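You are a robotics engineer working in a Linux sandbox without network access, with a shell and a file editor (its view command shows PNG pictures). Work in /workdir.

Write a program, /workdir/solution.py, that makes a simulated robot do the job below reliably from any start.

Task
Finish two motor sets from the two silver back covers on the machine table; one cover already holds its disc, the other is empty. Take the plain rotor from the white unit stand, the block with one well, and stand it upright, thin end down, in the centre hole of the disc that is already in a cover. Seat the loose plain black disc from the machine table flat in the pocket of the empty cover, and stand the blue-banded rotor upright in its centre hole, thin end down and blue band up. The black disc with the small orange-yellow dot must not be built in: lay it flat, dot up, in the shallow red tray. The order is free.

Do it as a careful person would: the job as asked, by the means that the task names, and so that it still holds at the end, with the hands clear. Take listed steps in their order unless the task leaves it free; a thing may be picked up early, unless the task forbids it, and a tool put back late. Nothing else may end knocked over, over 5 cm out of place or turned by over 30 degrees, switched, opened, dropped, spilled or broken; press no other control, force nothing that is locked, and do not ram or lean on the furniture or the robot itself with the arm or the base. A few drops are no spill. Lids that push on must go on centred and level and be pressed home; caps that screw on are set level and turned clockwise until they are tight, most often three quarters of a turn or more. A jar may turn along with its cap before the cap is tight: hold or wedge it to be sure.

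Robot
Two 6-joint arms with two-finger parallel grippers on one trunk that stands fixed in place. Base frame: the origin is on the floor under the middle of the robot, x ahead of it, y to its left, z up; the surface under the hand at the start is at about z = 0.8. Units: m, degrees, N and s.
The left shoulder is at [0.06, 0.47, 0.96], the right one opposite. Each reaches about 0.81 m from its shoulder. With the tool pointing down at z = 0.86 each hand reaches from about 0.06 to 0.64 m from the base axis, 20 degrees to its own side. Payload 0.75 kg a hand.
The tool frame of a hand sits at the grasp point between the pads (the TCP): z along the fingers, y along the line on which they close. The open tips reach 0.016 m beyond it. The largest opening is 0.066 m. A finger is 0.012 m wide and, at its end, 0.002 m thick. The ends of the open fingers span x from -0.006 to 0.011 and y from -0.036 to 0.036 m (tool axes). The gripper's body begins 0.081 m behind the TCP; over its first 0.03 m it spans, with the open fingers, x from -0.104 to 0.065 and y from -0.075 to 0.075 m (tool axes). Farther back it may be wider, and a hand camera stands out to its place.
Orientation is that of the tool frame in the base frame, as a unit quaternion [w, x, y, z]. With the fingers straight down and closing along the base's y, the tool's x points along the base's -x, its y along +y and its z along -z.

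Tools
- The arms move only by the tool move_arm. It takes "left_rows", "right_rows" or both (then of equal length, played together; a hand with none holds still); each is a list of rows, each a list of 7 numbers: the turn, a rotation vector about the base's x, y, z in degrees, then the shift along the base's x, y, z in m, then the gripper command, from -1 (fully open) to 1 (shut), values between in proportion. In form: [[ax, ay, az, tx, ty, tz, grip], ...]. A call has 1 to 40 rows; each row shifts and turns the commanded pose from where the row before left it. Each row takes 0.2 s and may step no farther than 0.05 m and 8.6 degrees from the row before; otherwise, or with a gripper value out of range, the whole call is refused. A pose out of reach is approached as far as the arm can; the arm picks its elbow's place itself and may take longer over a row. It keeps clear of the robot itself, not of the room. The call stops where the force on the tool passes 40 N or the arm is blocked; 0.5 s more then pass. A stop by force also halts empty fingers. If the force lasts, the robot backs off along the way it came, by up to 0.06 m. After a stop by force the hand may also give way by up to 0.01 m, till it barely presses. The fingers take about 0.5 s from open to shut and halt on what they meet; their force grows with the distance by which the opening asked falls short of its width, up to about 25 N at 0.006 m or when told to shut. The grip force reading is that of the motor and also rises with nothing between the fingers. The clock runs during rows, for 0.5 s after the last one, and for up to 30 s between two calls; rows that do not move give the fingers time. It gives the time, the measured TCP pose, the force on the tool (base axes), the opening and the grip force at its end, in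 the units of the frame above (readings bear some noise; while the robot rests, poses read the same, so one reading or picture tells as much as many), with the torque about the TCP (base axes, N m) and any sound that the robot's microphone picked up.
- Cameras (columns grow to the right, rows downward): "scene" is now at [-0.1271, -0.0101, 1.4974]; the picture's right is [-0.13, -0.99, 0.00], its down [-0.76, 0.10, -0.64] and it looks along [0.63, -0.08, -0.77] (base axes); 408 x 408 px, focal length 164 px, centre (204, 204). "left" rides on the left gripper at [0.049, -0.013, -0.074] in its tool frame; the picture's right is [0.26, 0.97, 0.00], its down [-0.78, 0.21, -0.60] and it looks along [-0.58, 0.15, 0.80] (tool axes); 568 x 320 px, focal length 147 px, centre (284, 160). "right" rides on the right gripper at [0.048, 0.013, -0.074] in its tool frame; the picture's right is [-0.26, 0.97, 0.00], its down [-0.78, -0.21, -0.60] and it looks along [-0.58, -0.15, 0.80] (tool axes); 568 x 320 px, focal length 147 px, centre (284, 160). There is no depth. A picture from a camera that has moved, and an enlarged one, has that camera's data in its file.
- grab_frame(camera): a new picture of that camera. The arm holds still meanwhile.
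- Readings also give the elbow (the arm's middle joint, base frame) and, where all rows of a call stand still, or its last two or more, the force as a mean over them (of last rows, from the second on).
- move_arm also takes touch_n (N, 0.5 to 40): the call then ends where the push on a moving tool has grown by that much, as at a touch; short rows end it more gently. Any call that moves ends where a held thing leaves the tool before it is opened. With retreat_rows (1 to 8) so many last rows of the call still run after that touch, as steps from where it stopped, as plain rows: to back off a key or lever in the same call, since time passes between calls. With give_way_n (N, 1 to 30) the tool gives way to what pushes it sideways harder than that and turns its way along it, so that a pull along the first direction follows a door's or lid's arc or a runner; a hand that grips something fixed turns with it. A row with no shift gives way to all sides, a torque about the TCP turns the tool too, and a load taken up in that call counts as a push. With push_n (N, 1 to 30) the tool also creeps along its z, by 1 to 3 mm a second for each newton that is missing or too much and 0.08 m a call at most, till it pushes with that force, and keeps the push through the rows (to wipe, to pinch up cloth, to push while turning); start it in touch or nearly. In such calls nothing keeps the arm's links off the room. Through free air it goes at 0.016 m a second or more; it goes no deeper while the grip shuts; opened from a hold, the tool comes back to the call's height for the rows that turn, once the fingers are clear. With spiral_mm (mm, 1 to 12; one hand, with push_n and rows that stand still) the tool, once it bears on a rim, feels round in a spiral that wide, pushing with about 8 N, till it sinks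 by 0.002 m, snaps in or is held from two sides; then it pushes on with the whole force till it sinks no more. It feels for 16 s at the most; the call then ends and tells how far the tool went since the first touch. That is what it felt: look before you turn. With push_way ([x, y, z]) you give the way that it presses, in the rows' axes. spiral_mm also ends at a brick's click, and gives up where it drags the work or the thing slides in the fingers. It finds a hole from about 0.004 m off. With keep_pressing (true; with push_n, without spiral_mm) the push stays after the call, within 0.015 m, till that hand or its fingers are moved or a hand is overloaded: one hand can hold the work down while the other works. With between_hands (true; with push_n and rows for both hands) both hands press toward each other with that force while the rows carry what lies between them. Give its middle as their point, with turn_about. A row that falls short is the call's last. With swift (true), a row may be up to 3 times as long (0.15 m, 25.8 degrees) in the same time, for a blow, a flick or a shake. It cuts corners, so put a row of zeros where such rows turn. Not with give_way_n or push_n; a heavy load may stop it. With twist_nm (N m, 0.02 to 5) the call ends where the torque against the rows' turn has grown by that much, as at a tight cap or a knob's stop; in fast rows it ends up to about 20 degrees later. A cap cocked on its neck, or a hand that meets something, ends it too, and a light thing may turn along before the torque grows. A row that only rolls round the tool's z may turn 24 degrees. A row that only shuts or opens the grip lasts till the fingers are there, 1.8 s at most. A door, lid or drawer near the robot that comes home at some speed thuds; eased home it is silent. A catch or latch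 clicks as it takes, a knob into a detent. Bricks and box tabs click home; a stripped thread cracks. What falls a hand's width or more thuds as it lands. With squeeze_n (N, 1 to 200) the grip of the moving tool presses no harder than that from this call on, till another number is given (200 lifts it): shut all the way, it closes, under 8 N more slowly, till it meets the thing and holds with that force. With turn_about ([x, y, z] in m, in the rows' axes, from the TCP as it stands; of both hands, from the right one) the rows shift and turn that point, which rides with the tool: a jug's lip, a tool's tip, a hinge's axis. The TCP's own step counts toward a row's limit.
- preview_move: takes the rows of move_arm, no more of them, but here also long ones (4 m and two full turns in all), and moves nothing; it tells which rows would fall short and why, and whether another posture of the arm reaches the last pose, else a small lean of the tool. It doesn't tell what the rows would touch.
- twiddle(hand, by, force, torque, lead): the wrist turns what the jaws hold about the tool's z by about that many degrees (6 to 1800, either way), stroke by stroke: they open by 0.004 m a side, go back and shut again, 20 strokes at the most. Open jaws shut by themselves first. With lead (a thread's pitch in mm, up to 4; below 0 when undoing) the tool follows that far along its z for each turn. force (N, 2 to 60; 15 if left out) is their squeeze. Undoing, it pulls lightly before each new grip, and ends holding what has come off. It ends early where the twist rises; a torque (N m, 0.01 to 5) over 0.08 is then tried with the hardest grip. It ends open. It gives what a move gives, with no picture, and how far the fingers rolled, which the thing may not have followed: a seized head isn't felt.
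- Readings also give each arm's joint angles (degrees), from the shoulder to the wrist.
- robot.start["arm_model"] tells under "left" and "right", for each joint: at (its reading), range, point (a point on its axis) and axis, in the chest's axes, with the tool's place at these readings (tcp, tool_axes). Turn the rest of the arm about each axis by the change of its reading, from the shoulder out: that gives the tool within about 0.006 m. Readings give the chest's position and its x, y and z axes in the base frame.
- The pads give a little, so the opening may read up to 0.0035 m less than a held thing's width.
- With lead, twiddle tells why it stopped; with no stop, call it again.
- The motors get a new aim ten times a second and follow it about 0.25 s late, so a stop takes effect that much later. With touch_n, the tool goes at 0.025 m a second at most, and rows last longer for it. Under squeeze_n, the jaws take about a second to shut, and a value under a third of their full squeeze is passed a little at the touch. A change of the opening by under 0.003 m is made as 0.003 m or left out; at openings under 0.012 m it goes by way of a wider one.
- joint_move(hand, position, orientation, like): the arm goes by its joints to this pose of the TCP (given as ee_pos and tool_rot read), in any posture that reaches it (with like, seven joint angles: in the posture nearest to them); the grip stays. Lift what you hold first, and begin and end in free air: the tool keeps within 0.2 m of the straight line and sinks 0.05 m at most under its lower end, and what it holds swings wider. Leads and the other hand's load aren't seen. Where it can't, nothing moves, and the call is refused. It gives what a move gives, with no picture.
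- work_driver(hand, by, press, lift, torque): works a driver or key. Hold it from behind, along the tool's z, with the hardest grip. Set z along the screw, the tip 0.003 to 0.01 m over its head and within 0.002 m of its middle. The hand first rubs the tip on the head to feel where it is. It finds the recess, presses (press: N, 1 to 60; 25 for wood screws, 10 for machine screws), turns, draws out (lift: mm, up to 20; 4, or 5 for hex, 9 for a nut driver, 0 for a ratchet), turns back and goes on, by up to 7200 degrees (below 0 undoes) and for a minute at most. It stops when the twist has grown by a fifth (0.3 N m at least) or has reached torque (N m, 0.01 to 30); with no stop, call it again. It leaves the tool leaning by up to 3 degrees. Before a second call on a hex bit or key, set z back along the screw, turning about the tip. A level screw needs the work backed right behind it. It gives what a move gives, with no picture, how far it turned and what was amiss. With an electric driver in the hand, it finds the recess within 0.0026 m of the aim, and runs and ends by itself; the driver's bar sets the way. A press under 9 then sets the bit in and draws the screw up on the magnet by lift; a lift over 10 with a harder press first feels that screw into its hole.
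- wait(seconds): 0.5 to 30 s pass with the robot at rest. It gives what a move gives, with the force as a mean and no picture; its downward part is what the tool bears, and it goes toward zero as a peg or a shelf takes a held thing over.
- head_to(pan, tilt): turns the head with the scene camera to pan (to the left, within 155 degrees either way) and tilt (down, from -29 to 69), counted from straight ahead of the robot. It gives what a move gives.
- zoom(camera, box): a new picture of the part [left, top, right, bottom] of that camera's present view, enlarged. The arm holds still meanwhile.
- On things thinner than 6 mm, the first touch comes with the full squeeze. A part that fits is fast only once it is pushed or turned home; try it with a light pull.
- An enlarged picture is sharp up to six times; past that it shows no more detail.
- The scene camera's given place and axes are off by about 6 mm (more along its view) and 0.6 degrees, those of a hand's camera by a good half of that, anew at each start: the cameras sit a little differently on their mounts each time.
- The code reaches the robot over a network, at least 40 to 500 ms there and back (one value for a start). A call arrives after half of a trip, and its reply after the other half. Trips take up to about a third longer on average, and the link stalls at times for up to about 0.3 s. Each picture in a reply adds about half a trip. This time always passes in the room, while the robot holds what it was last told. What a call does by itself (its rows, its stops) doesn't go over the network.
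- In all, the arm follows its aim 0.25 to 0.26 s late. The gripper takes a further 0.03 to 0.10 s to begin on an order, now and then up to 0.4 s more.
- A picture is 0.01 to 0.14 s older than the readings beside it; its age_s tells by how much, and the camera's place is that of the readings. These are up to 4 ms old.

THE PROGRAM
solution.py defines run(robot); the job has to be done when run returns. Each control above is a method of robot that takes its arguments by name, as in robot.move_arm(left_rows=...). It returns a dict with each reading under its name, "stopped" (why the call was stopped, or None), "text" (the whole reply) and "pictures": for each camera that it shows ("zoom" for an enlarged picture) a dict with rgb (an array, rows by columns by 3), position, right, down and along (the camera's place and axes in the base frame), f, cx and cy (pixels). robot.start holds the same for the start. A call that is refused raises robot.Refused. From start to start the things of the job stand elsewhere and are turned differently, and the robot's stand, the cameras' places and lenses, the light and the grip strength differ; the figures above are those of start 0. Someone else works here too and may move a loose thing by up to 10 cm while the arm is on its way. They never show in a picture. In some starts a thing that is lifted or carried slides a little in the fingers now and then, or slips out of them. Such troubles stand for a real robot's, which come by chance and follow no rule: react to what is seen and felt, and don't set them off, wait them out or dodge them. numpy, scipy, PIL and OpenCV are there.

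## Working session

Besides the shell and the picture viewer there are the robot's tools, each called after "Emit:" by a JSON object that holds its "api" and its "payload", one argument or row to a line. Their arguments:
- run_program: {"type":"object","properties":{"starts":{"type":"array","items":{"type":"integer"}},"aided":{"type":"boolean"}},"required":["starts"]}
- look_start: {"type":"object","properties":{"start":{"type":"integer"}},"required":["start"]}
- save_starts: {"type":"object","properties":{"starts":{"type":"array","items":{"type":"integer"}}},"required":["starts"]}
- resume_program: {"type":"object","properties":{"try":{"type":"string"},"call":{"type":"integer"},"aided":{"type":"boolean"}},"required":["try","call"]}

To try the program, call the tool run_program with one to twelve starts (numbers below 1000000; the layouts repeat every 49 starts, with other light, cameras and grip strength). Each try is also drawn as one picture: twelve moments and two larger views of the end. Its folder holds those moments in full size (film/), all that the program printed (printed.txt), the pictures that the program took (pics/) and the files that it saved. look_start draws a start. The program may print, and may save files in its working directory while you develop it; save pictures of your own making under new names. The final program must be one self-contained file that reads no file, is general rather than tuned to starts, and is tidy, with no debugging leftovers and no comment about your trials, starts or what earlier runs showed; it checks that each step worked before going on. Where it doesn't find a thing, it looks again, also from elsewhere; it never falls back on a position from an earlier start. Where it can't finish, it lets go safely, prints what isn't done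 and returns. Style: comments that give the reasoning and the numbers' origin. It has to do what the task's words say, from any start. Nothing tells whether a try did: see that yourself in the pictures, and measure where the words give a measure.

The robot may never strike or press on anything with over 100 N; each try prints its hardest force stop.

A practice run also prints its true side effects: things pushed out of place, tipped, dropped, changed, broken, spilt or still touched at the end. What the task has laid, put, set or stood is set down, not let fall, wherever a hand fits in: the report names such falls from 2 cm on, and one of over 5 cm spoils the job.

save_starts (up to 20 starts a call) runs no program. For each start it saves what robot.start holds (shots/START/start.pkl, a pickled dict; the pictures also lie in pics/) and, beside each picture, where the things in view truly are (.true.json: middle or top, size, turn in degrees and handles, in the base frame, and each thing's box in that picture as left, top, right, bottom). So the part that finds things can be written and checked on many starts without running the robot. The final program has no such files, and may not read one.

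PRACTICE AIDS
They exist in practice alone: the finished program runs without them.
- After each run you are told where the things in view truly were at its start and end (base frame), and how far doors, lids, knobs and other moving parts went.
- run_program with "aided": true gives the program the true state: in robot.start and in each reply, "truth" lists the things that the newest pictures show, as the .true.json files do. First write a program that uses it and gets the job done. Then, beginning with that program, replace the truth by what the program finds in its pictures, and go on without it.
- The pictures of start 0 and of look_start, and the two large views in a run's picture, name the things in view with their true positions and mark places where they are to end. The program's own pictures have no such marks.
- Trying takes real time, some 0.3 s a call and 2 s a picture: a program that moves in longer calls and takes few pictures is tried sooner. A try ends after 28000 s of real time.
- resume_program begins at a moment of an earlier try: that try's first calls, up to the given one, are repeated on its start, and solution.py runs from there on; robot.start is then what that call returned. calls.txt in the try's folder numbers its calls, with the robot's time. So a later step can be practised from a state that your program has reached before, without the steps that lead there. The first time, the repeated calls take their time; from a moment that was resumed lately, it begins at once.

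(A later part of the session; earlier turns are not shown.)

```bash
cd /workdir/dev; P=../runs/047_start113/pics; python3 mont.py /tmp/m.png 3 1.0 $P/130_zoom.png $P/131_zoom.png $P/132_zoom.png $P/207_zoom.png $P/208_zoom.png $P/209_zoom.png $P/097_zoom.png $P/100_zoom.png $P/103_zoom.png $P/107_zoom.png $P/109_zoom.png $P/271_zoom.png; cat parts/30_shapes.py
```

```text
# ---------------------------------------------------------------- shapes
# The parts' sizes were measured on enlarged pictures. An outline is a table with one row per
# edge point: place (3), tangent (3), direction in which the look grows (3), look (1).

def edge_rows(points, tangents, outward, look):
    rows = np.empty((len(points), 10))
    rows[:, :3], rows[:, 3:6], rows[:, 6:9], rows[:, 9] = points, tangents, outward, look
    return rows


def ring(radius, height, count, look, sign=1):
    outward = circle(count)
    tangents = outward[:, [1, 0, 2]] * [-1, 1, 0]
    return edge_rows(radius * outward + height * UP, tangents, sign * outward, look)


def segment(start, end, count, outward, look):
    points = start + (np.arange(count)[:, None] + 0.5) / count * (end - start)
    return edge_rows(points, unit(end - start), outward, look)


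def prism_rim(corners, height, look):
    """Top rim of an upright prism, its corners given counterclockwise; a point every 7 mm."""
    corners = np.c_[corners, np.full(len(corners), height)]
    return np.vstack([segment(a, b, round(np.linalg.norm(b - a) / (7 * MM)), unit(np.cross(b - a, UP)), look)
                      for a, b in zip(corners, np.roll(corners, -1, 0))])


def lifted(rows, height):
    return rows + height * np.eye(10)[2]


def facing(rim, eye):
    """Which rows of an upright wall's rim lie on the side toward the eye."""
    return ((eye - rim[:, :3])[:, :2] * rim[:, 6:8]).sum(1) > 0


def wall_outline(rim, depth, eye):
    """Outline of an upright body from its top rim: the near side shows the foot instead."""
    rim = rim.copy()
    rim[facing(rim, eye), 2] -= depth
    return rim


def rectangle(half_x, half_y):
    return np.array([[half_x, half_y], [-half_x, half_y], [-half_x, -half_y], [half_x, -half_y]])


def patch(radii, height):
    """Points on level rings, where a colour is looked for."""
    return np.vstack([radius * MM * circle(60) + height * UP for radius in radii])


def behind(cylinders, points, eye):
    """Which points are hidden from the eye by coaxial cylinders (bottom, top, radius)."""
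    ray = eye - points + 1e-9
    a, b = (ray[:, :2] ** 2).sum(1), (ray[:, :2] * points[:, :2]).sum(1)
    hidden = np.zeros(len(points), bool)
    for bottom, top, radius in cylinders:
        slack = 0.2 * MM        # so that a body does not hide its own outline
        square = b ** 2 - a * ((points[:, :2] ** 2).sum(1) - (radius - slack) ** 2)
        root = np.sqrt(np.maximum(square, 0))
        ends = (np.array([[bottom + slack], [top - slack]]) - points[:, 2]) / ray[:, 2]
        enter = np.maximum(np.maximum((-b - root) / a, ends.min(0)), 0)
        hidden |= (square > 0) & (enter < np.minimum(np.minimum((root - b) / a, ends.max(0)), 1))
    return hidden


def gap_from(*beyond):
    """Distance from a body, given how far points lie beyond its bounds; negative inside."""
    beyond = np.column_stack(beyond)
    return np.linalg.norm(np.maximum(beyond, 0), axis=1) + np.minimum(beyond.max(1), 0)


class Shape:
    """cylinders hide what is behind them; colour is found at the points of spots; misfit is the
    share by which a fitted outline may be off in size.

    A search tries the turns in yaws, up to the angle after which the shape repeats, and ends at
    a support of sure. It slides one outline over a whole cell of the table; the taller the shape,
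    the smaller the cell has to be for top and foot to stay within 1 mm of their places.
    """

    cylinders, colour, spots, misfit = [], None, None, 0.003
    yaws, sure, cell = [0.0], 0.58, 0.12

    @classmethod
    def bare(cls, rows, pose, screens=()):
        """The rows that a camera sees past the shape itself and past screens (pose, cylinders)."""
        eye = inverse(pose)[:3, 3]
        for into, cylinders in [(np.eye(4), cls.cylinders), *screens]:
            rows = rows[~behind(cylinders, apply(into, rows[:, :3]), apply(into, eye))]
        return rows

    @classmethod
    def edges(cls, pose, screens=()):
        return cls.bare(cls.outline(inverse(pose)[:3, 3]), pose, screens)

    @classmethod
    def has_colour(cls, view, pose, screens=()):
        return not cls.colour or view.share(cls.colour, apply(pose, cls.bare(cls.spots, pose, screens))) > 0.4

    @classmethod
    def gap(cls, points):
        radii, z = np.hypot(points[:, 0], points[:, 1]), points[:, 2]
        return np.min([gap_from(radii - radius, np.maximum(bottom - z, z - top))
                       for bottom, top, radius in cls.cylinders], 0)

    @classmethod
    def surface(cls):
        """Points that stand for the shape when it is carried."""
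        return np.vstack([radius * circle(12) + z * UP for *ends, radius in cls.cylinders for z in ends])


class Disc(Shape):
    """Black disc with a bright hub. Its origin is the middle of its top face."""

    RADIUS, THICKNESS, HUB, MASS = 29.5 * MM, 9 * MM, 9 * MM, 0.15
    cylinders = [(-THICKNESS, 0, RADIUS)]
    colour, spots, sure = "black", patch(range(12, 28, 2), 0), 0.8
    rim, hub = ring(RADIUS, 0, 64, BRIGHTER), ring(HUB, 0, 40, BRIGHTER, -1)
    resting = frame((0, 0, TABLE_Z + THICKNESS))

    @classmethod
    def outline(cls, eye):
        return np.vstack([wall_outline(cls.rim, cls.THICKNESS, eye), cls.hub])


class SeatedDisc(Disc):
    """In a pocket's shade the black rim does not show; the hub does."""

    @classmethod
    def outline(cls, eye):
        return cls.hub


class Cover(Shape):
    """Square cover with cut corners, a round boss and a pocket. Origin: the middle of its foot."""

    HALF, CORNER, PLATE, TOP = 40 * MM, 26.1 * MM, 20 * MM, 24 * MM
    FLOOR, POCKET, MOUTH = 13 * MM, 31.5 * MM, 32.7 * MM
    yaws, cell, resting = np.arange(0, 90, 10) * DEG, 0.06, frame((0, 0, TABLE_Z))
    rim = prism_rim([(HALF, CORNER), (CORNER, HALF), (-CORNER, HALF), (-HALF, CORNER), (-HALF, -CORNER),
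                     (-CORNER, -HALF), (CORNER, -HALF), (HALF, -CORNER)], PLATE, ANY_EDGE)
    mouth = ring(MOUTH, TOP, 32, ANY_EDGE)
    seat = frame((0, 0, FLOOR + Disc.THICKNESS))

    @classmethod
    def outline(cls, eye):
        return np.vstack([wall_outline(cls.rim, cls.PLATE, eye), cls.mouth])

    @classmethod
    def gap(cls, points):
        across = np.abs(points[:, :2])
        corner = (across.sum(1) - cls.HALF - cls.CORNER) / np.sqrt(2)
        return gap_from(np.maximum(across.max(1) - cls.HALF, corner), points[:, 2] - cls.TOP)


class FullCover(Cover):
    """With a disc in it, whose hub shows even where glare hides the cover's edges."""

    colour, spots = Disc.colour, apply(Cover.seat, Disc.spots)

    @classmethod
    def outline(cls, eye):
        return np.vstack([super().outline(eye), lifted(Disc.hub, cls.seat[2, 3])])


class EmptyCover(Cover):
    """The bearing on the pocket's floor is matt: hole, light ring, dark seal, light ring."""

    bearing = np.vstack([ring(radius * MM, Cover.FLOOR, 24, BRIGHTER, sign)
                         for radius, sign in ((6.8, 1), (9.2, -1), (11.9, 1))])

    @classmethod
    def outline(cls, eye):
        points = cls.bearing[:, :3]
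        at_mouth = points + (eye - points) * (cls.TOP - cls.FLOOR) / (eye[2] - cls.FLOOR)
        return np.vstack([super().outline(eye), cls.bearing[np.hypot(*at_mouth[:, :2].T) < cls.POCKET]])


class Rotor(Shape):
    """Stepped steel shaft. Origin: the middle of its thick body; z points from the thin end."""

    FOOT, RADIUS, MASS = -67 * MM, 20 * MM, 0.65
    cylinders = (np.array([(0, 24, 6), (24, 30, 8.5), (30, 36, 12), (36, 98, 20), (98, 104, 11),
                           (104, 160, 9.5)]) * MM + [FOOT, FOOT, 0])
    yaws, resting = np.arange(0, 360, 5) * DEG, frame((0, 0, TABLE_Z + RADIUS), rot([0, np.pi / 2, 0]))
    foot, on_foot = frame(FOOT * UP), frame(-FOOT * UP)     # the foot in the rotor's frame, and the reverse
    misfit = 0.03       # as the light falls, the end plates show one edge or the other
    # The chamfered foot, two steps, the body's ends and the chamfered top; the seams in the body.
    rims, seams = (np.vstack([ring(radius * MM, (height - 67) * MM, count, ANY_EDGE) for height, radius, count in rings])
                   for rings in ([(0, 5, 16), (24, 8.5, 12), (30, 12, 12), (36, 20, 24), (98, 20, 24), (160, 8.5, 12)],
                                 [(38.2, 20, 20), (67, 20, 24), (95.8, 20, 20)]))
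    flank = np.vstack([segment(np.array([radius, 0, bottom + MM]), np.array([radius, 0, top - MM]), count, UP, 0)
                       for (bottom, top, radius), count in zip(cylinders, (12, 2, 2, 18, 1, 12))])

    @classmethod
    def outline(cls, eye):
        radii, heights = cls.flank[:, :1], cls.flank[:, 2:3]
        grazing = np.arccos(np.minimum(radii / np.hypot(eye[0], eye[1]), 1))
        rows = [cls.rims, cls.seams] if np.linalg.norm(eye) < 0.25 else [cls.rims]      # too fine from afar
        for angles in (bearing(eye) - grazing, bearing(eye) + grazing):     # where the sight grazes it
            outward = np.c_[np.cos(angles), np.sin(angles), 0 * angles]
            rows.append(edge_rows(radii * outward + heights * UP, UP, outward, ANY_EDGE))
        return np.vstack(rows)

    @classmethod
    def heights_for(cls, width):
        """Heights on the axis, about 12 mm apart, at which the rotor is nearest to this width."""
        misses = np.abs(2 * cls.cylinders[:, 2] - width)
        return [height for bottom, top, _ in cls.cylinders[misses < misses.min() + 3.5 * MM]
                for height in np.arange(bottom + 4 * MM, top, 12 * MM)]


class BlueRotor(Rotor):
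    BAND = Rotor.FOOT + 108 * MM, Rotor.FOOT + 118.5 * MM
    colour, spots = "blue", patch([9.6], np.mean(BAND) + MM)
    band = np.vstack([ring(9.6 * MM, height, 24, BLUER) for height in BAND])
    band[:, 6:9] = np.repeat([UP, -UP], 24, 0)

    @classmethod
    def outline(cls, eye):
        return np.vstack([super().outline(eye), cls.band])


class Stand(Shape):
    """White block with the well in its middle. Origin: the middle of its foot."""

    HALF, TOP = 55 * MM, 68 * MM
    cylinders = [(0, TOP, HALF)]
    colour, spots = "bright", patch([35, 45], TOP)
    yaws, cell, resting = np.arange(0, 90, 6) * DEG, 0.04, frame((0, 0, TABLE_Z))
    rim = prism_rim(rectangle(HALF, HALF), TOP, ANY_EDGE)
    seat = frame((0, 0, TOP + 31 * MM))     # the rotor's body, 62 mm long, rests on the top

    @classmethod
    def outline(cls, eye):
        return np.vstack([wall_outline(cls.rim, cls.TOP, eye), cls.rim[facing(cls.rim, eye)]])

    @classmethod
    def gap(cls, points):
        return gap_from(np.abs(points[:, :2]) - cls.HALF, points[:, 2] - cls.TOP)


class FullStand(Stand):
    """With the rotor in it. Bare, it looks much like a machine's base, and glare hides its edges."""

    RISE = Stand.seat[2, 3]
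    cylinders = np.vstack([Stand.cylinders, Rotor.cylinders + [RISE, RISE, 0]])

    @classmethod
    def outline(cls, eye):
        return np.vstack([super().outline(eye), lifted(Rotor.outline(eye - cls.RISE * UP), cls.RISE)])


class Tray(Shape):
    """Shallow red tray. Origin: the middle of its foot."""

    HALF, TOP, FLOOR, WALL = np.array([78, 73]) * MM, 30 * MM, 4 * MM, 4 * MM
    colour, spots = "red", patch([20, 40, 60], 10 * MM)
    yaws, cell, resting = np.arange(0, 180, 10) * DEG, 0.06, frame((0, 0, TABLE_Z))
    rim = prism_rim(rectangle(*HALF), TOP, REDDER)
    rim = rim[(np.abs(rim[:, :2]) < HALF - 10 * MM).any(1)]     # the corners are round

    @classmethod
    def outline(cls, eye):
        return wall_outline(cls.rim, cls.TOP, eye) * ([1] * 6 + [-1] * 3 + [1])

    @classmethod
    def holds(cls, pose):
        """Whether a disc at this pose is in the tray. Beside it, it would be far farther out."""
        return (np.abs(pose[:2, 3]) < cls.HALF - Disc.RADIUS / 2).all() and pose[2, 3] < cls.TOP

    @classmethod
    def gap(cls, points):
        """From the wall, taken 10 mm thicker outward so that no finger seems to fit through it."""
        beyond = gap_from(np.abs(points[:, :2]) - cls.HALF)
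        return gap_from(np.maximum(beyond - 10 * MM, -beyond - cls.WALL), points[:, 2] - cls.TOP)


class Gripper:
    """The hand in its tool frame; a finger's y counts outward from its pad."""

    TIP, TIP_X = 15.5 * MM, (-4 * MM, 6.4 * MM)
    POINT = frame((np.mean(TIP_X), 0, TIP))     # the end of the shut fingers
    PAD = 3 * MM * UP                           # where a rotor's axis passes between them
    # The three straight edges of a fingertip that the hand's camera sees, and their outsides.
    EDGES = np.array([[(6.44, 2.09, 15), (10.34, 10.77, -5), (1, 0, 0)],
                      [(5, 0, 15.42), (-2.5, 0, 15.5), (0, -0.5, 1)],
                      [(-3.96, 0.11, 14), (-11.4, 2.14, -6), (-1, -0.5, 0)]]) * MM
    TAPER = np.array([[(-4, 0, 15.5), (-4, 2, 15.5), (6.4, 2, 15.5), (6.4, 0, 15.5)],
                      [(-27, 4, -55), (-27, 30, -55), (20, 31, -55), (20, 4, -55)]]) * MM
    # With its bow and its slide, this is what a finger hides from the camera.
    HULL = np.vstack([*TAPER, np.array([(20, 41, -41), (22, 50, -66), (-27, 0, -80)]) * MM])
    # Spheres of 12 mm that fill the body, the bracket behind it and the camera.
    BODY = np.array([(*point, 12) for point in itertools.chain(
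        itertools.product((-23, 0, 23), range(-63, 64, 21), (-87, -105, -122)),
        itertools.product((-92, -70, -48), (-18, 0, 18), (-97, -122)),
        itertools.product((40, 54), (-15, 0, 15), (-78, -95)))]) * MM

    @staticmethod
    def on_both(points, opening):
        return [(points + [0, opening / 2, 0]) * [1, side, 1] for side in (1, -1)]

    @classmethod
    def outline(cls, opening):
        return np.vstack([segment(*(line + [0, opening / 2, 0]) * [1, side, 1], 10, outward * [1, side, 1], BRIGHTER)
                          for side in (1, -1) for line, outward in zip(cls.EDGES[:, :2], cls.EDGES[:, 2])])

    @classmethod
    def fingers(cls, opening):
        """Points along the fingers' edges."""
        shares = np.array([0, 0.06, 0.12, 0.2, 0.3, 0.4, 0.55, 0.7, 0.85, 1])[:, None, None]
        corners = cls.TAPER[0] + shares * (cls.TAPER[1] - cls.TAPER[0])
        points = np.concatenate([corners, (corners + np.roll(corners, 1, 1)) / 2]).reshape(-1, 3)
        return np.vstack(cls.on_both(points, opening))
```

View /tmp/m.png

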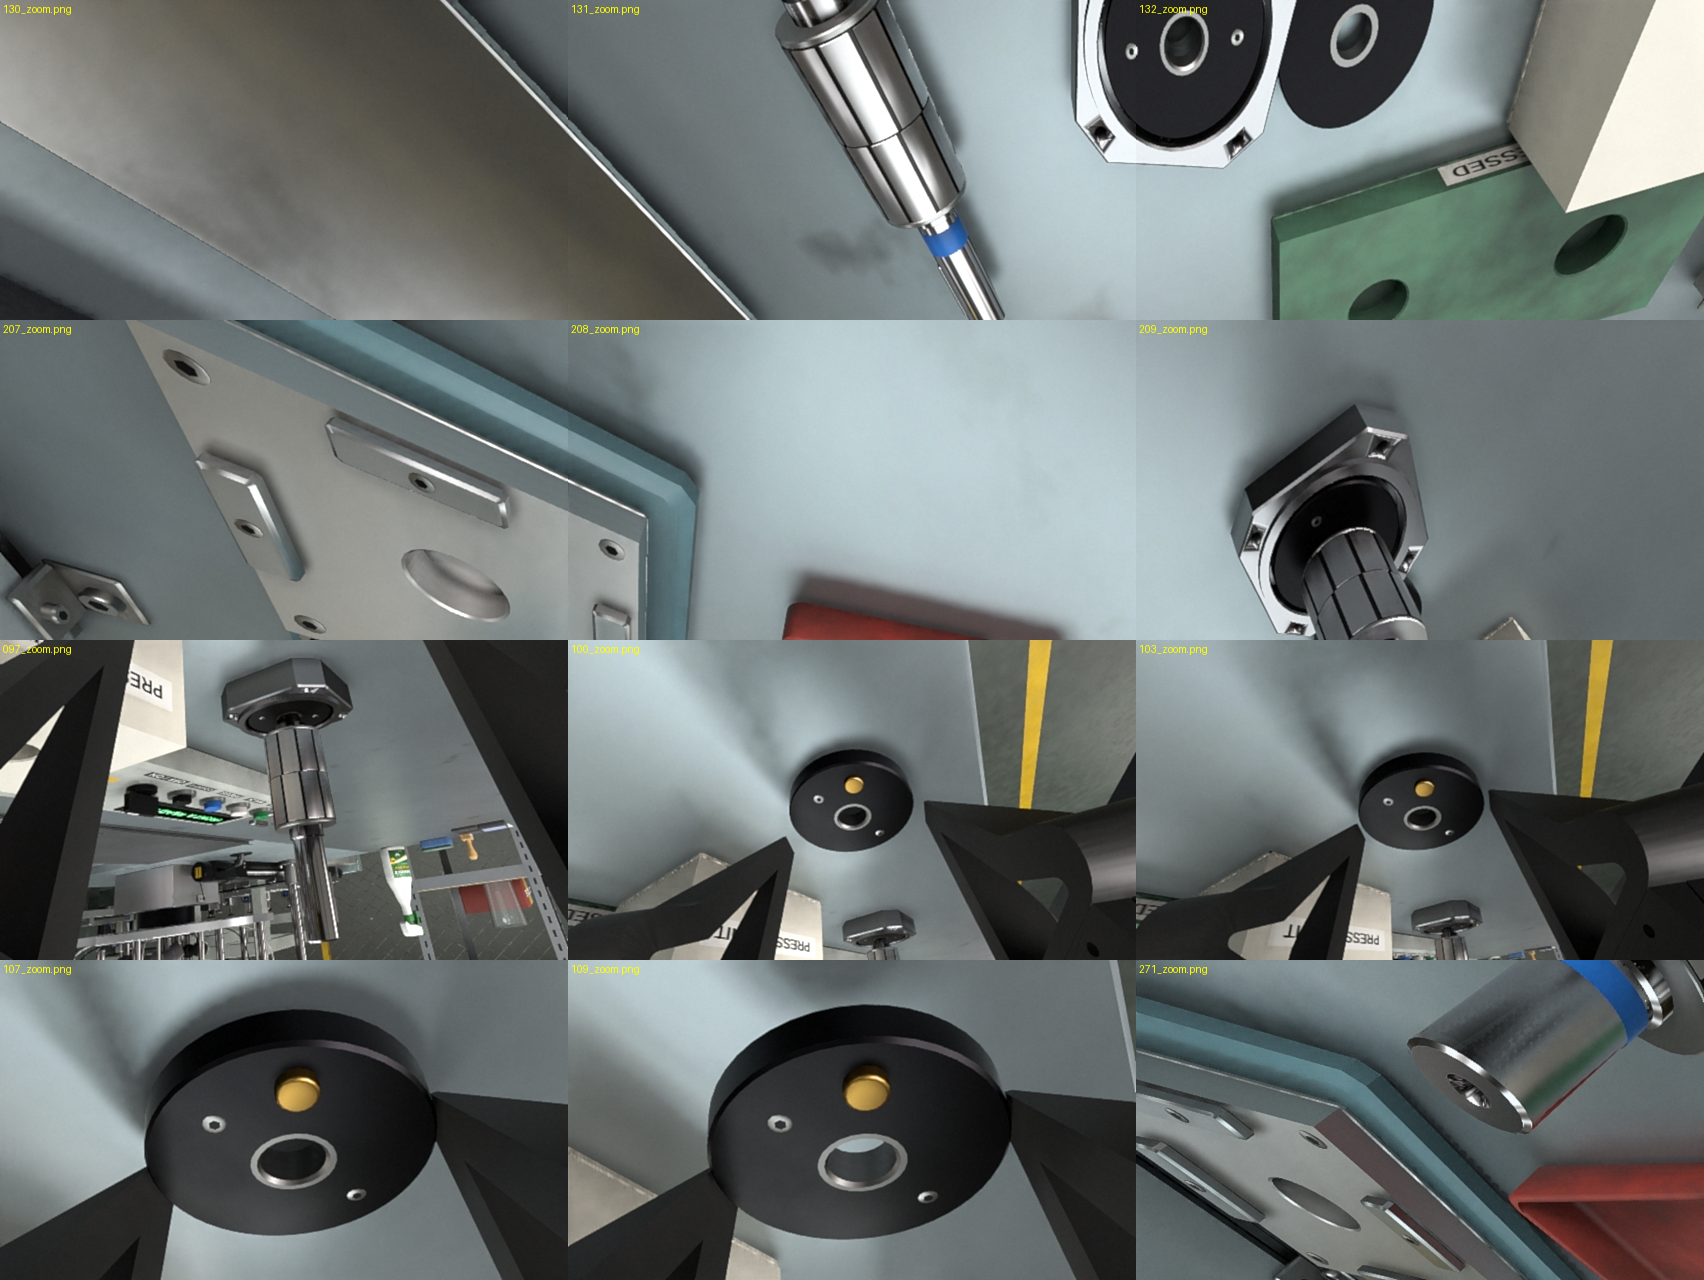

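```bash
cd /workdir/dev; cat parts/70_plans.py
```

```text
# ---------------------------------------------------------------- choosing grips and ways

HEADINGS = [rot(angle * DEG * UP) for angle in range(0, 360, 15)]
ROLLS = [rot(angle * DEG * UP) for angle in (0, -12, 12)]   # round a lying rotor, till a fingertip meets the table
RIM_BELOW_TIPS = 2.5 * MM   # a gripped disc stands out this far below the fingertips


def opening_for(thing):
    """Discs need the whole opening; a rotor gets 7 mm a side, which fits between neighbours."""
    return 66 * MM if is_disc(thing) else 2 * Rotor.RADIUS + 14 * MM


def grips_of(thing):
    """Tool poses in a thing's frame, the jaws along its y, each with a penalty in mm of room."""
    grips = []
    if is_disc(thing):
        for lean in (5, 15, 25, 35, 45):    # leaning reaches farther, but holds less of the rim
            axes = attitude(0, lean * DEG)
            lowest = axes @ [Gripper.TIP_X[1], 0, Gripper.TIP]
            contact = axes @ [(1.2 + lean / 15) * MM, 0, Gripper.TIP]
            place = -contact[0], 0, RIM_BELOW_TIPS - Disc.THICKNESS - lowest[2]
            grips.append((frame(place, axes), 0.15 * abs(lean - 12)))
        return grips
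    # A rotor is held at its centre of mass, 5 mm up the body. At about 50 degrees of lean the
    # camera sees the foot and the hole, and the hand's body clears the rotor's top.
    for lean in (40, 45, 50, 55, 60, 65, 75, 90, 110):
        axes = attitude(0, lean * DEG)
        grips.append((frame(5 * MM * UP - axes @ Gripper.PAD, axes), 0.1 * abs(lean - 48) + 0.25 * max(0, lean - 55)))
    return grips


def way_out(thing, pose, tool):
    """The shift that takes the open fingers just clear of a thing."""
    if is_disc(thing):
        return 15 * MM * UP
    return 42 * MM * UP if is_lying(thing, pose) else -52 * MM * tool[:3, 2]


class Berth:
    """Where a thing is to be set down: poses whose places count from an anchor, if there is one."""

    def __init__(self, anchor, poses, touching=(), rise=35 * MM):
        self.anchor, self.poses, self.touching, self.rise = anchor, poses, touching, rise

    def pose(self, choice, height=0.0):
        return shifted(choice, (self.anchor.place if self.anchor else 0) + height * UP)


class Planner:
    """Picks hands, grips and ways by the room that they leave."""

    AMPLE, LEAST = 15 * MM, -2 * MM     # a neighbour that is nudged by 2 mm comes to no harm
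    POOR, DETOUR = -3, 5                # a merit at which a detour is weighed, and what that costs

    def __init__(self, world):
        self.world, self.tried = world, collections.Counter()

    def room(self, arm, joints, opening, load=None, touching=(), floor=0.0):
        """The least gap between the arm and the things. load is (thing, its pose in the tool).

        Fingers and load may touch the things named. Unknown things on the table (racks, a scale)
        are flat, so a floor above the table keeps the arm off them.
        """
        tool, (_, axis_points, _) = arm.tool_at(joints), arm.chain.forward(joints)
        shares = np.linspace(0, 1, 7)[:, None]
        links = np.vstack([axis_points[2] + shares * (axis_points[4] - axis_points[2]),
                           apply(tool, np.outer([-0.15, -0.18], UP))])
        body = np.vstack([np.c_[apply(tool, Gripper.BODY[:, :3]), Gripper.BODY[:, 3]],
                          np.c_[links, np.full(len(links), 42 * MM)]])
        hand = Gripper.fingers(opening)
        if load:
            hand = np.vstack([hand, apply(load[1], load[0].shape.surface())])
        hand = apply(tool, hand)
        gaps = [(body[:, 2] - body[:, 3]).min() - TABLE_Z - 22 * MM, hand[:, 2].min() - floor]
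        for thing in self.world.things:
            pose = thing.pose if thing.is_known else thing.last_pose
            if pose is None or (load and thing is load[0]):
                continue
            into = inverse(pose)
            gaps.append((thing.shape.gap(apply(into, body[:, :3])) - body[:, 3]).min())
            if thing not in touching and np.linalg.norm((pose - tool)[:3, 3]) < 0.3:
                gaps.append(thing.shape.gap(apply(into, hand)).min())
        return min(gaps)

    @staticmethod
    def strain(joints, tool):
        """What counts against a posture (in mm of room): a straight wrist, a straight elbow (its
        friction then reads as a force that stops the arm), long rolls, and a hand that points
        back from beyond the parts, where the machine's controls are."""
        _, _, elbow, roll, bend, spin = np.abs(joints) / DEG
        return (9 * max(0, 2 - elbow / 24) + 8 * max(0, 1.8 - bend / 20) + roll / 35 + spin / 60
                + 10 * max(0, -tool[0, 2]))

    def blindness(self, arm, joints, tool):
        """The same for a rotor's insertion, which the head has to see from the side and past the forearm."""
        head, points = self.world.eyes[None].pose[:3, 3], arm.chain.forward(joints)[1]
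        sight = unit(tool[:3, 3] - head)
        sideways = abs(np.sin(bearing(sight) - bearing(tool[:3, 0])))
        past = np.linalg.norm(np.cross(np.linspace(points[2], points[4], 7) - head, sight), axis=1).min()
        return 15 * max(0, 0.8 - sideways) + 6 * max(0, 1 - past / 0.15)

    def way_in(self, arm, thing, pose, grip):
        """A lying rotor that is too far out to be lifted is first drawn in over the table.

        Gives the shoulder's overload after the best such shift, and the shift.
        """
        options, load = [], (thing, inverse(grip))
        for angle in 0, 30, -30, 60, -60:
            for shift in np.outer(np.arange(0, 0.17, 0.015), -rot(angle * DEG * UP)[:, 0]):
                joints = arm.joints_for(shifted(pose @ grip, shift), 10 * DEG)
                if joints is None:
                    break
                room = self.room(arm, joints, 2 * Rotor.RADIUS, load)
                if not shift.any():
                    least = min(4 * MM, room - 2 * MM)      # it may lie against something already
                elif room < least or pose[0, 3] + shift[0] < self.world.front + 60 * MM:
                    break
                options.append((arm.overload(joints, thing), shift))
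                if options[-1][0] < -0.5:
                    break
        return min(options, default=(np.inf, 0 * UP),
                   key=lambda option: max(option[0], -0.5) + 3 * np.abs(option[1]).sum())

    def merit(self, arm, thing, pose, grip, rise, touching, taking):
        """Room at a grip on a thing in this pose (mm), less the strain of the posture."""
        tool = pose @ grip
        out = way_out(thing, pose, tool)
        postures = [arm.joints_for(shifted(tool, shift)) for shift in (0, out, rise * UP)]
        if any(joints is None for joints in postures):
            return -np.inf
        load = None if taking else (thing, inverse(grip))
        room = self.room(arm, postures[0], opening_for(thing), load, (thing, *touching))
        if room < self.LEAST:
            return -np.inf
        overload, strain = arm.overload(postures[0], thing), max(self.strain(joints, tool) for joints in postures)
        if is_lying(thing, pose):
            if taking and overload > -0.5:
                overload, shift = self.way_in(arm, thing, pose, grip)
                strain += 20 * np.linalg.norm(shift) + 15 * max(0, overload - 0.3)
        elif overload > -0.3:       # to swing round the thing the hand must be aslant
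            aslant = np.cross(unit((tool[:3, 3] - arm.chain.shoulder) * [1, 1, 0]), tool[:3, 2])[2]
            strain += 30 * max(0, 0.4 - abs(aslant))
        if not (taking or is_disc(thing) or is_lying(thing, pose)):
            strain += self.blindness(arm, postures[0], tool)
        return min(room, self.AMPLE) / MM - strain - 3 * max(0, overload + 0.5) - 6 * max(0, overload - 1.5)

    def best_stance(self, arm, thing, pose, grip):
        """The turn about the thing's own axis from which it is best taken: (merit, turn)."""
        turns = zip(ROLLS, (0, 4, 4)) if is_lying(thing, pose) else zip(HEADINGS, itertools.repeat(0))
        return max(((self.merit(arm, thing, pose @ frame(axes=turn), grip, 45 * MM, (), True) - penalty, frame(axes=turn))
                    for turn, penalty in turns), key=lambda option: option[0])

    def best_choice(self, arm, thing, grip, berth):
        """The pose of a berth that is best reached with a grip: (merit, pose)."""
        return max(((self.merit(arm, thing, berth.pose(choice), grip, berth.rise, berth.touching, False), choice)
                    for choice in berth.poses), key=lambda option: option[0], default=(-np.inf, None))

    def plan(self, thing, berth):
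        """The best (arm, grip, stance) to take a thing with, and a spare berth if it is better
        laid there first and taken anew. None if no hand can take it.

        The harder end of a way counts most, and a grip that has failed before counts less.
        """
        grips = grips_of(thing)
        hands = [(arm, number) for arm in self.world.arms for number in range(len(grips))]

        def best_hand(takings, settings):
            return max(((0.7 * min(takings[hand], settings[hand]) + 0.15 * (takings[hand] + settings[hand])
                         - grips[hand[1]][1] - 2 * self.tried[thing, hand], hand) for hand in hands),
                       key=lambda option: option[0])

        def takings_at(pose, which=hands):
            return {hand: self.best_stance(hand[0], thing, pose, grips[hand[1]][0])[0] if hand in which else -np.inf
                    for hand in hands}

        def settings_at(place, which=hands):
            return {hand: self.best_choice(hand[0], thing, grips[hand[1]][0], place)[0] if hand in which else -np.inf
                    for hand in hands}

        takings, settings = takings_at(thing.pose), settings_at(berth)
        (merit, hand), spare = best_hand(takings, settings), None
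        if merit < self.POOR:
            can_take, can_set = ([hand for hand in hands if merits[hand] > -np.inf] for merits in (takings, settings))
            for place in self.spare_berths(thing):
                first, first_hand = best_hand(takings, settings_at(place, can_take))
                if first - self.DETOUR > merit:
                    second = best_hand(takings_at(place.poses[0], can_set), settings)[0]
                    if min(first, second) - self.DETOUR > merit:
                        merit, hand, spare = min(first, second) - self.DETOUR, first_hand, place
        if merit == -np.inf:
            return None
        self.tried[thing, hand] += 1
        arm, grip = hand[0], grips[hand[1]][0]
        return (arm, grip, self.best_stance(arm, thing, thing.pose, grip)[1]), spare

    def pointer(self, places, touching):
        """The arm and the tool's axes with which the fingertips best reach all these places."""
        options = []
        for arm, turn, lean in itertools.product(self.world.arms, HEADINGS, (5, 20, 35)):
            axes = turn @ attitude(0, lean * DEG)
            postures = [arm.joints_for(frame(place, axes) @ inverse(Gripper.POINT)) for place in places]
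            if all(joints is not None for joints in postures):
                room = min(self.AMPLE, *(self.room(arm, joints, 0, touching=touching) for joints in postures))
                if room > self.LEAST:
                    options.append((room / MM - self.strain(postures[0], axes) - 0.1 * lean, (arm, axes)))
        if not options:
            raise Trouble("no fingertip gets there")
        return max(options, key=lambda option: option[0])[1]

    def spare_berths(self, thing):
        """Free places on the near part of the table, between the arms. A disc's turn is left open."""
        world = self.world
        for place in itertools.product(world.front + np.array([0.07, 0.11]), np.arange(-0.2, 0.21, 0.08), [0]):
            poses = [frame(place, turn) @ thing.family.resting for turn in HEADINGS[::2]]
            for choices in [poses] if is_disc(thing) else [[pose] for pose in poses]:
                if (world.is_free(thing, choices[0], 15 * MM)
                        and apply(choices[0], thing.shape.surface())[:, 0].min() > world.front):
                    yield Berth(None, choices)

    def rise_to_clear(self, thing):
        """How far a held thing has to go straight up to be free of the table and its neighbours."""
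        for rise in np.arange(0, 80, 5) * MM:
            if (thing.lowest + rise > TABLE_Z + 35 * MM
                    and self.world.is_free(thing, shifted(thing.pose, rise * UP), 15 * MM)):
                break
        return rise

    def free_room(self, arm, joints, floor=10 * MM):
        """The room on a way. A load stays over the table, in case it slips."""
        if not arm.held:
            return self.room(arm, joints, arm.opening, floor=TABLE_Z + floor)
        return min(self.room(arm, joints, arm.opening, (arm.held, arm.held.local), floor=TABLE_Z + floor),
                   arm.tool_at(joints)[0, 3] - self.world.front - 10 * MM)

    def relieve(self, arm):
        """Draw a load in with wrist and elbow until the shoulder can lift it."""
        steps = np.array([(0, 0, *step, 0) for step in itertools.product((-1, 0, 1), (-4, 0, 4), (-3, 0, 3))]) * DEG
        path, least = [arm.joints], min(self.free_room(arm, arm.joints, 25 * MM), 15 * MM) - 2 * MM
        while arm.overload(path[-1]) > -0.2:
            now = arm.overload(path[-1])
            lighter = (joints for joints in sorted(path[-1] + steps, key=arm.overload)
                       if arm.overload(joints) < now - 0.01 and arm.in_range(joints, 3 * DEG))
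            onward = next((joints for joints in lighter if self.free_room(arm, joints, 25 * MM) > least), None)
            if onward is None:
                break
            path.append(onward)
        if len(path) > 1:
            arm.follow(path[1:])

    def travel(self, arm, goal):
        """Go by the joints, raising the shoulder at either end no more than the way needs."""
        if arm.held:
            self.relieve(arm)
        start, end = arm.joints, arm.joints_for(goal, 10 * DEG)
        if end is None:
            raise Trouble(f"the {arm.side} arm does not reach")
        ends = np.array([arm.tool[:3, 3], goal[:3, 3]])
        at_ends = np.array([self.free_room(arm, start), self.free_room(arm, end)])
        shoulder, best = np.eye(6)[1] * DEG, (-np.inf, None)
        for first, last in sorted(itertools.product((0, 3, 6, 10, 15, 22, 30), repeat=2), key=sum):
            corners, path, spare = [start, start - first * shoulder, end - last * shoulder, end], [start], np.inf
            for a, b in zip(corners, corners[1:]):      # rows of 4 degrees a joint, 2 at the arm's root
                count = int(np.ceil(np.abs((b - a) / [2, 2, 2.5, 4, 4, 5]).max() / DEG))
                path += [a + (b - a) * (k + 1) / count for k in range(count)]
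            for before, joints in zip(path, path[1:]):  # 25 mm to spare, or less close to an end that has less
                away = np.linalg.norm(ends - arm.tool_at(joints)[:3, 3], axis=1)
                spare = min(spare, self.free_room(arm, joints) - min(25 * MM, *(at_ends + 0.25 * away - 3 * MM)),
                            np.inf if arm.can_go(before, joints) else -14 * MM)
                if spare < best[0]:
                    break
            best = max(best, (spare, path[1:]), key=lambda option: option[0])
            if spare >= 0:
                break
        if best[0] < -15 * MM:
            raise Trouble(f"the {arm.side} arm has no clear way")
        arm.follow(best[1])
```

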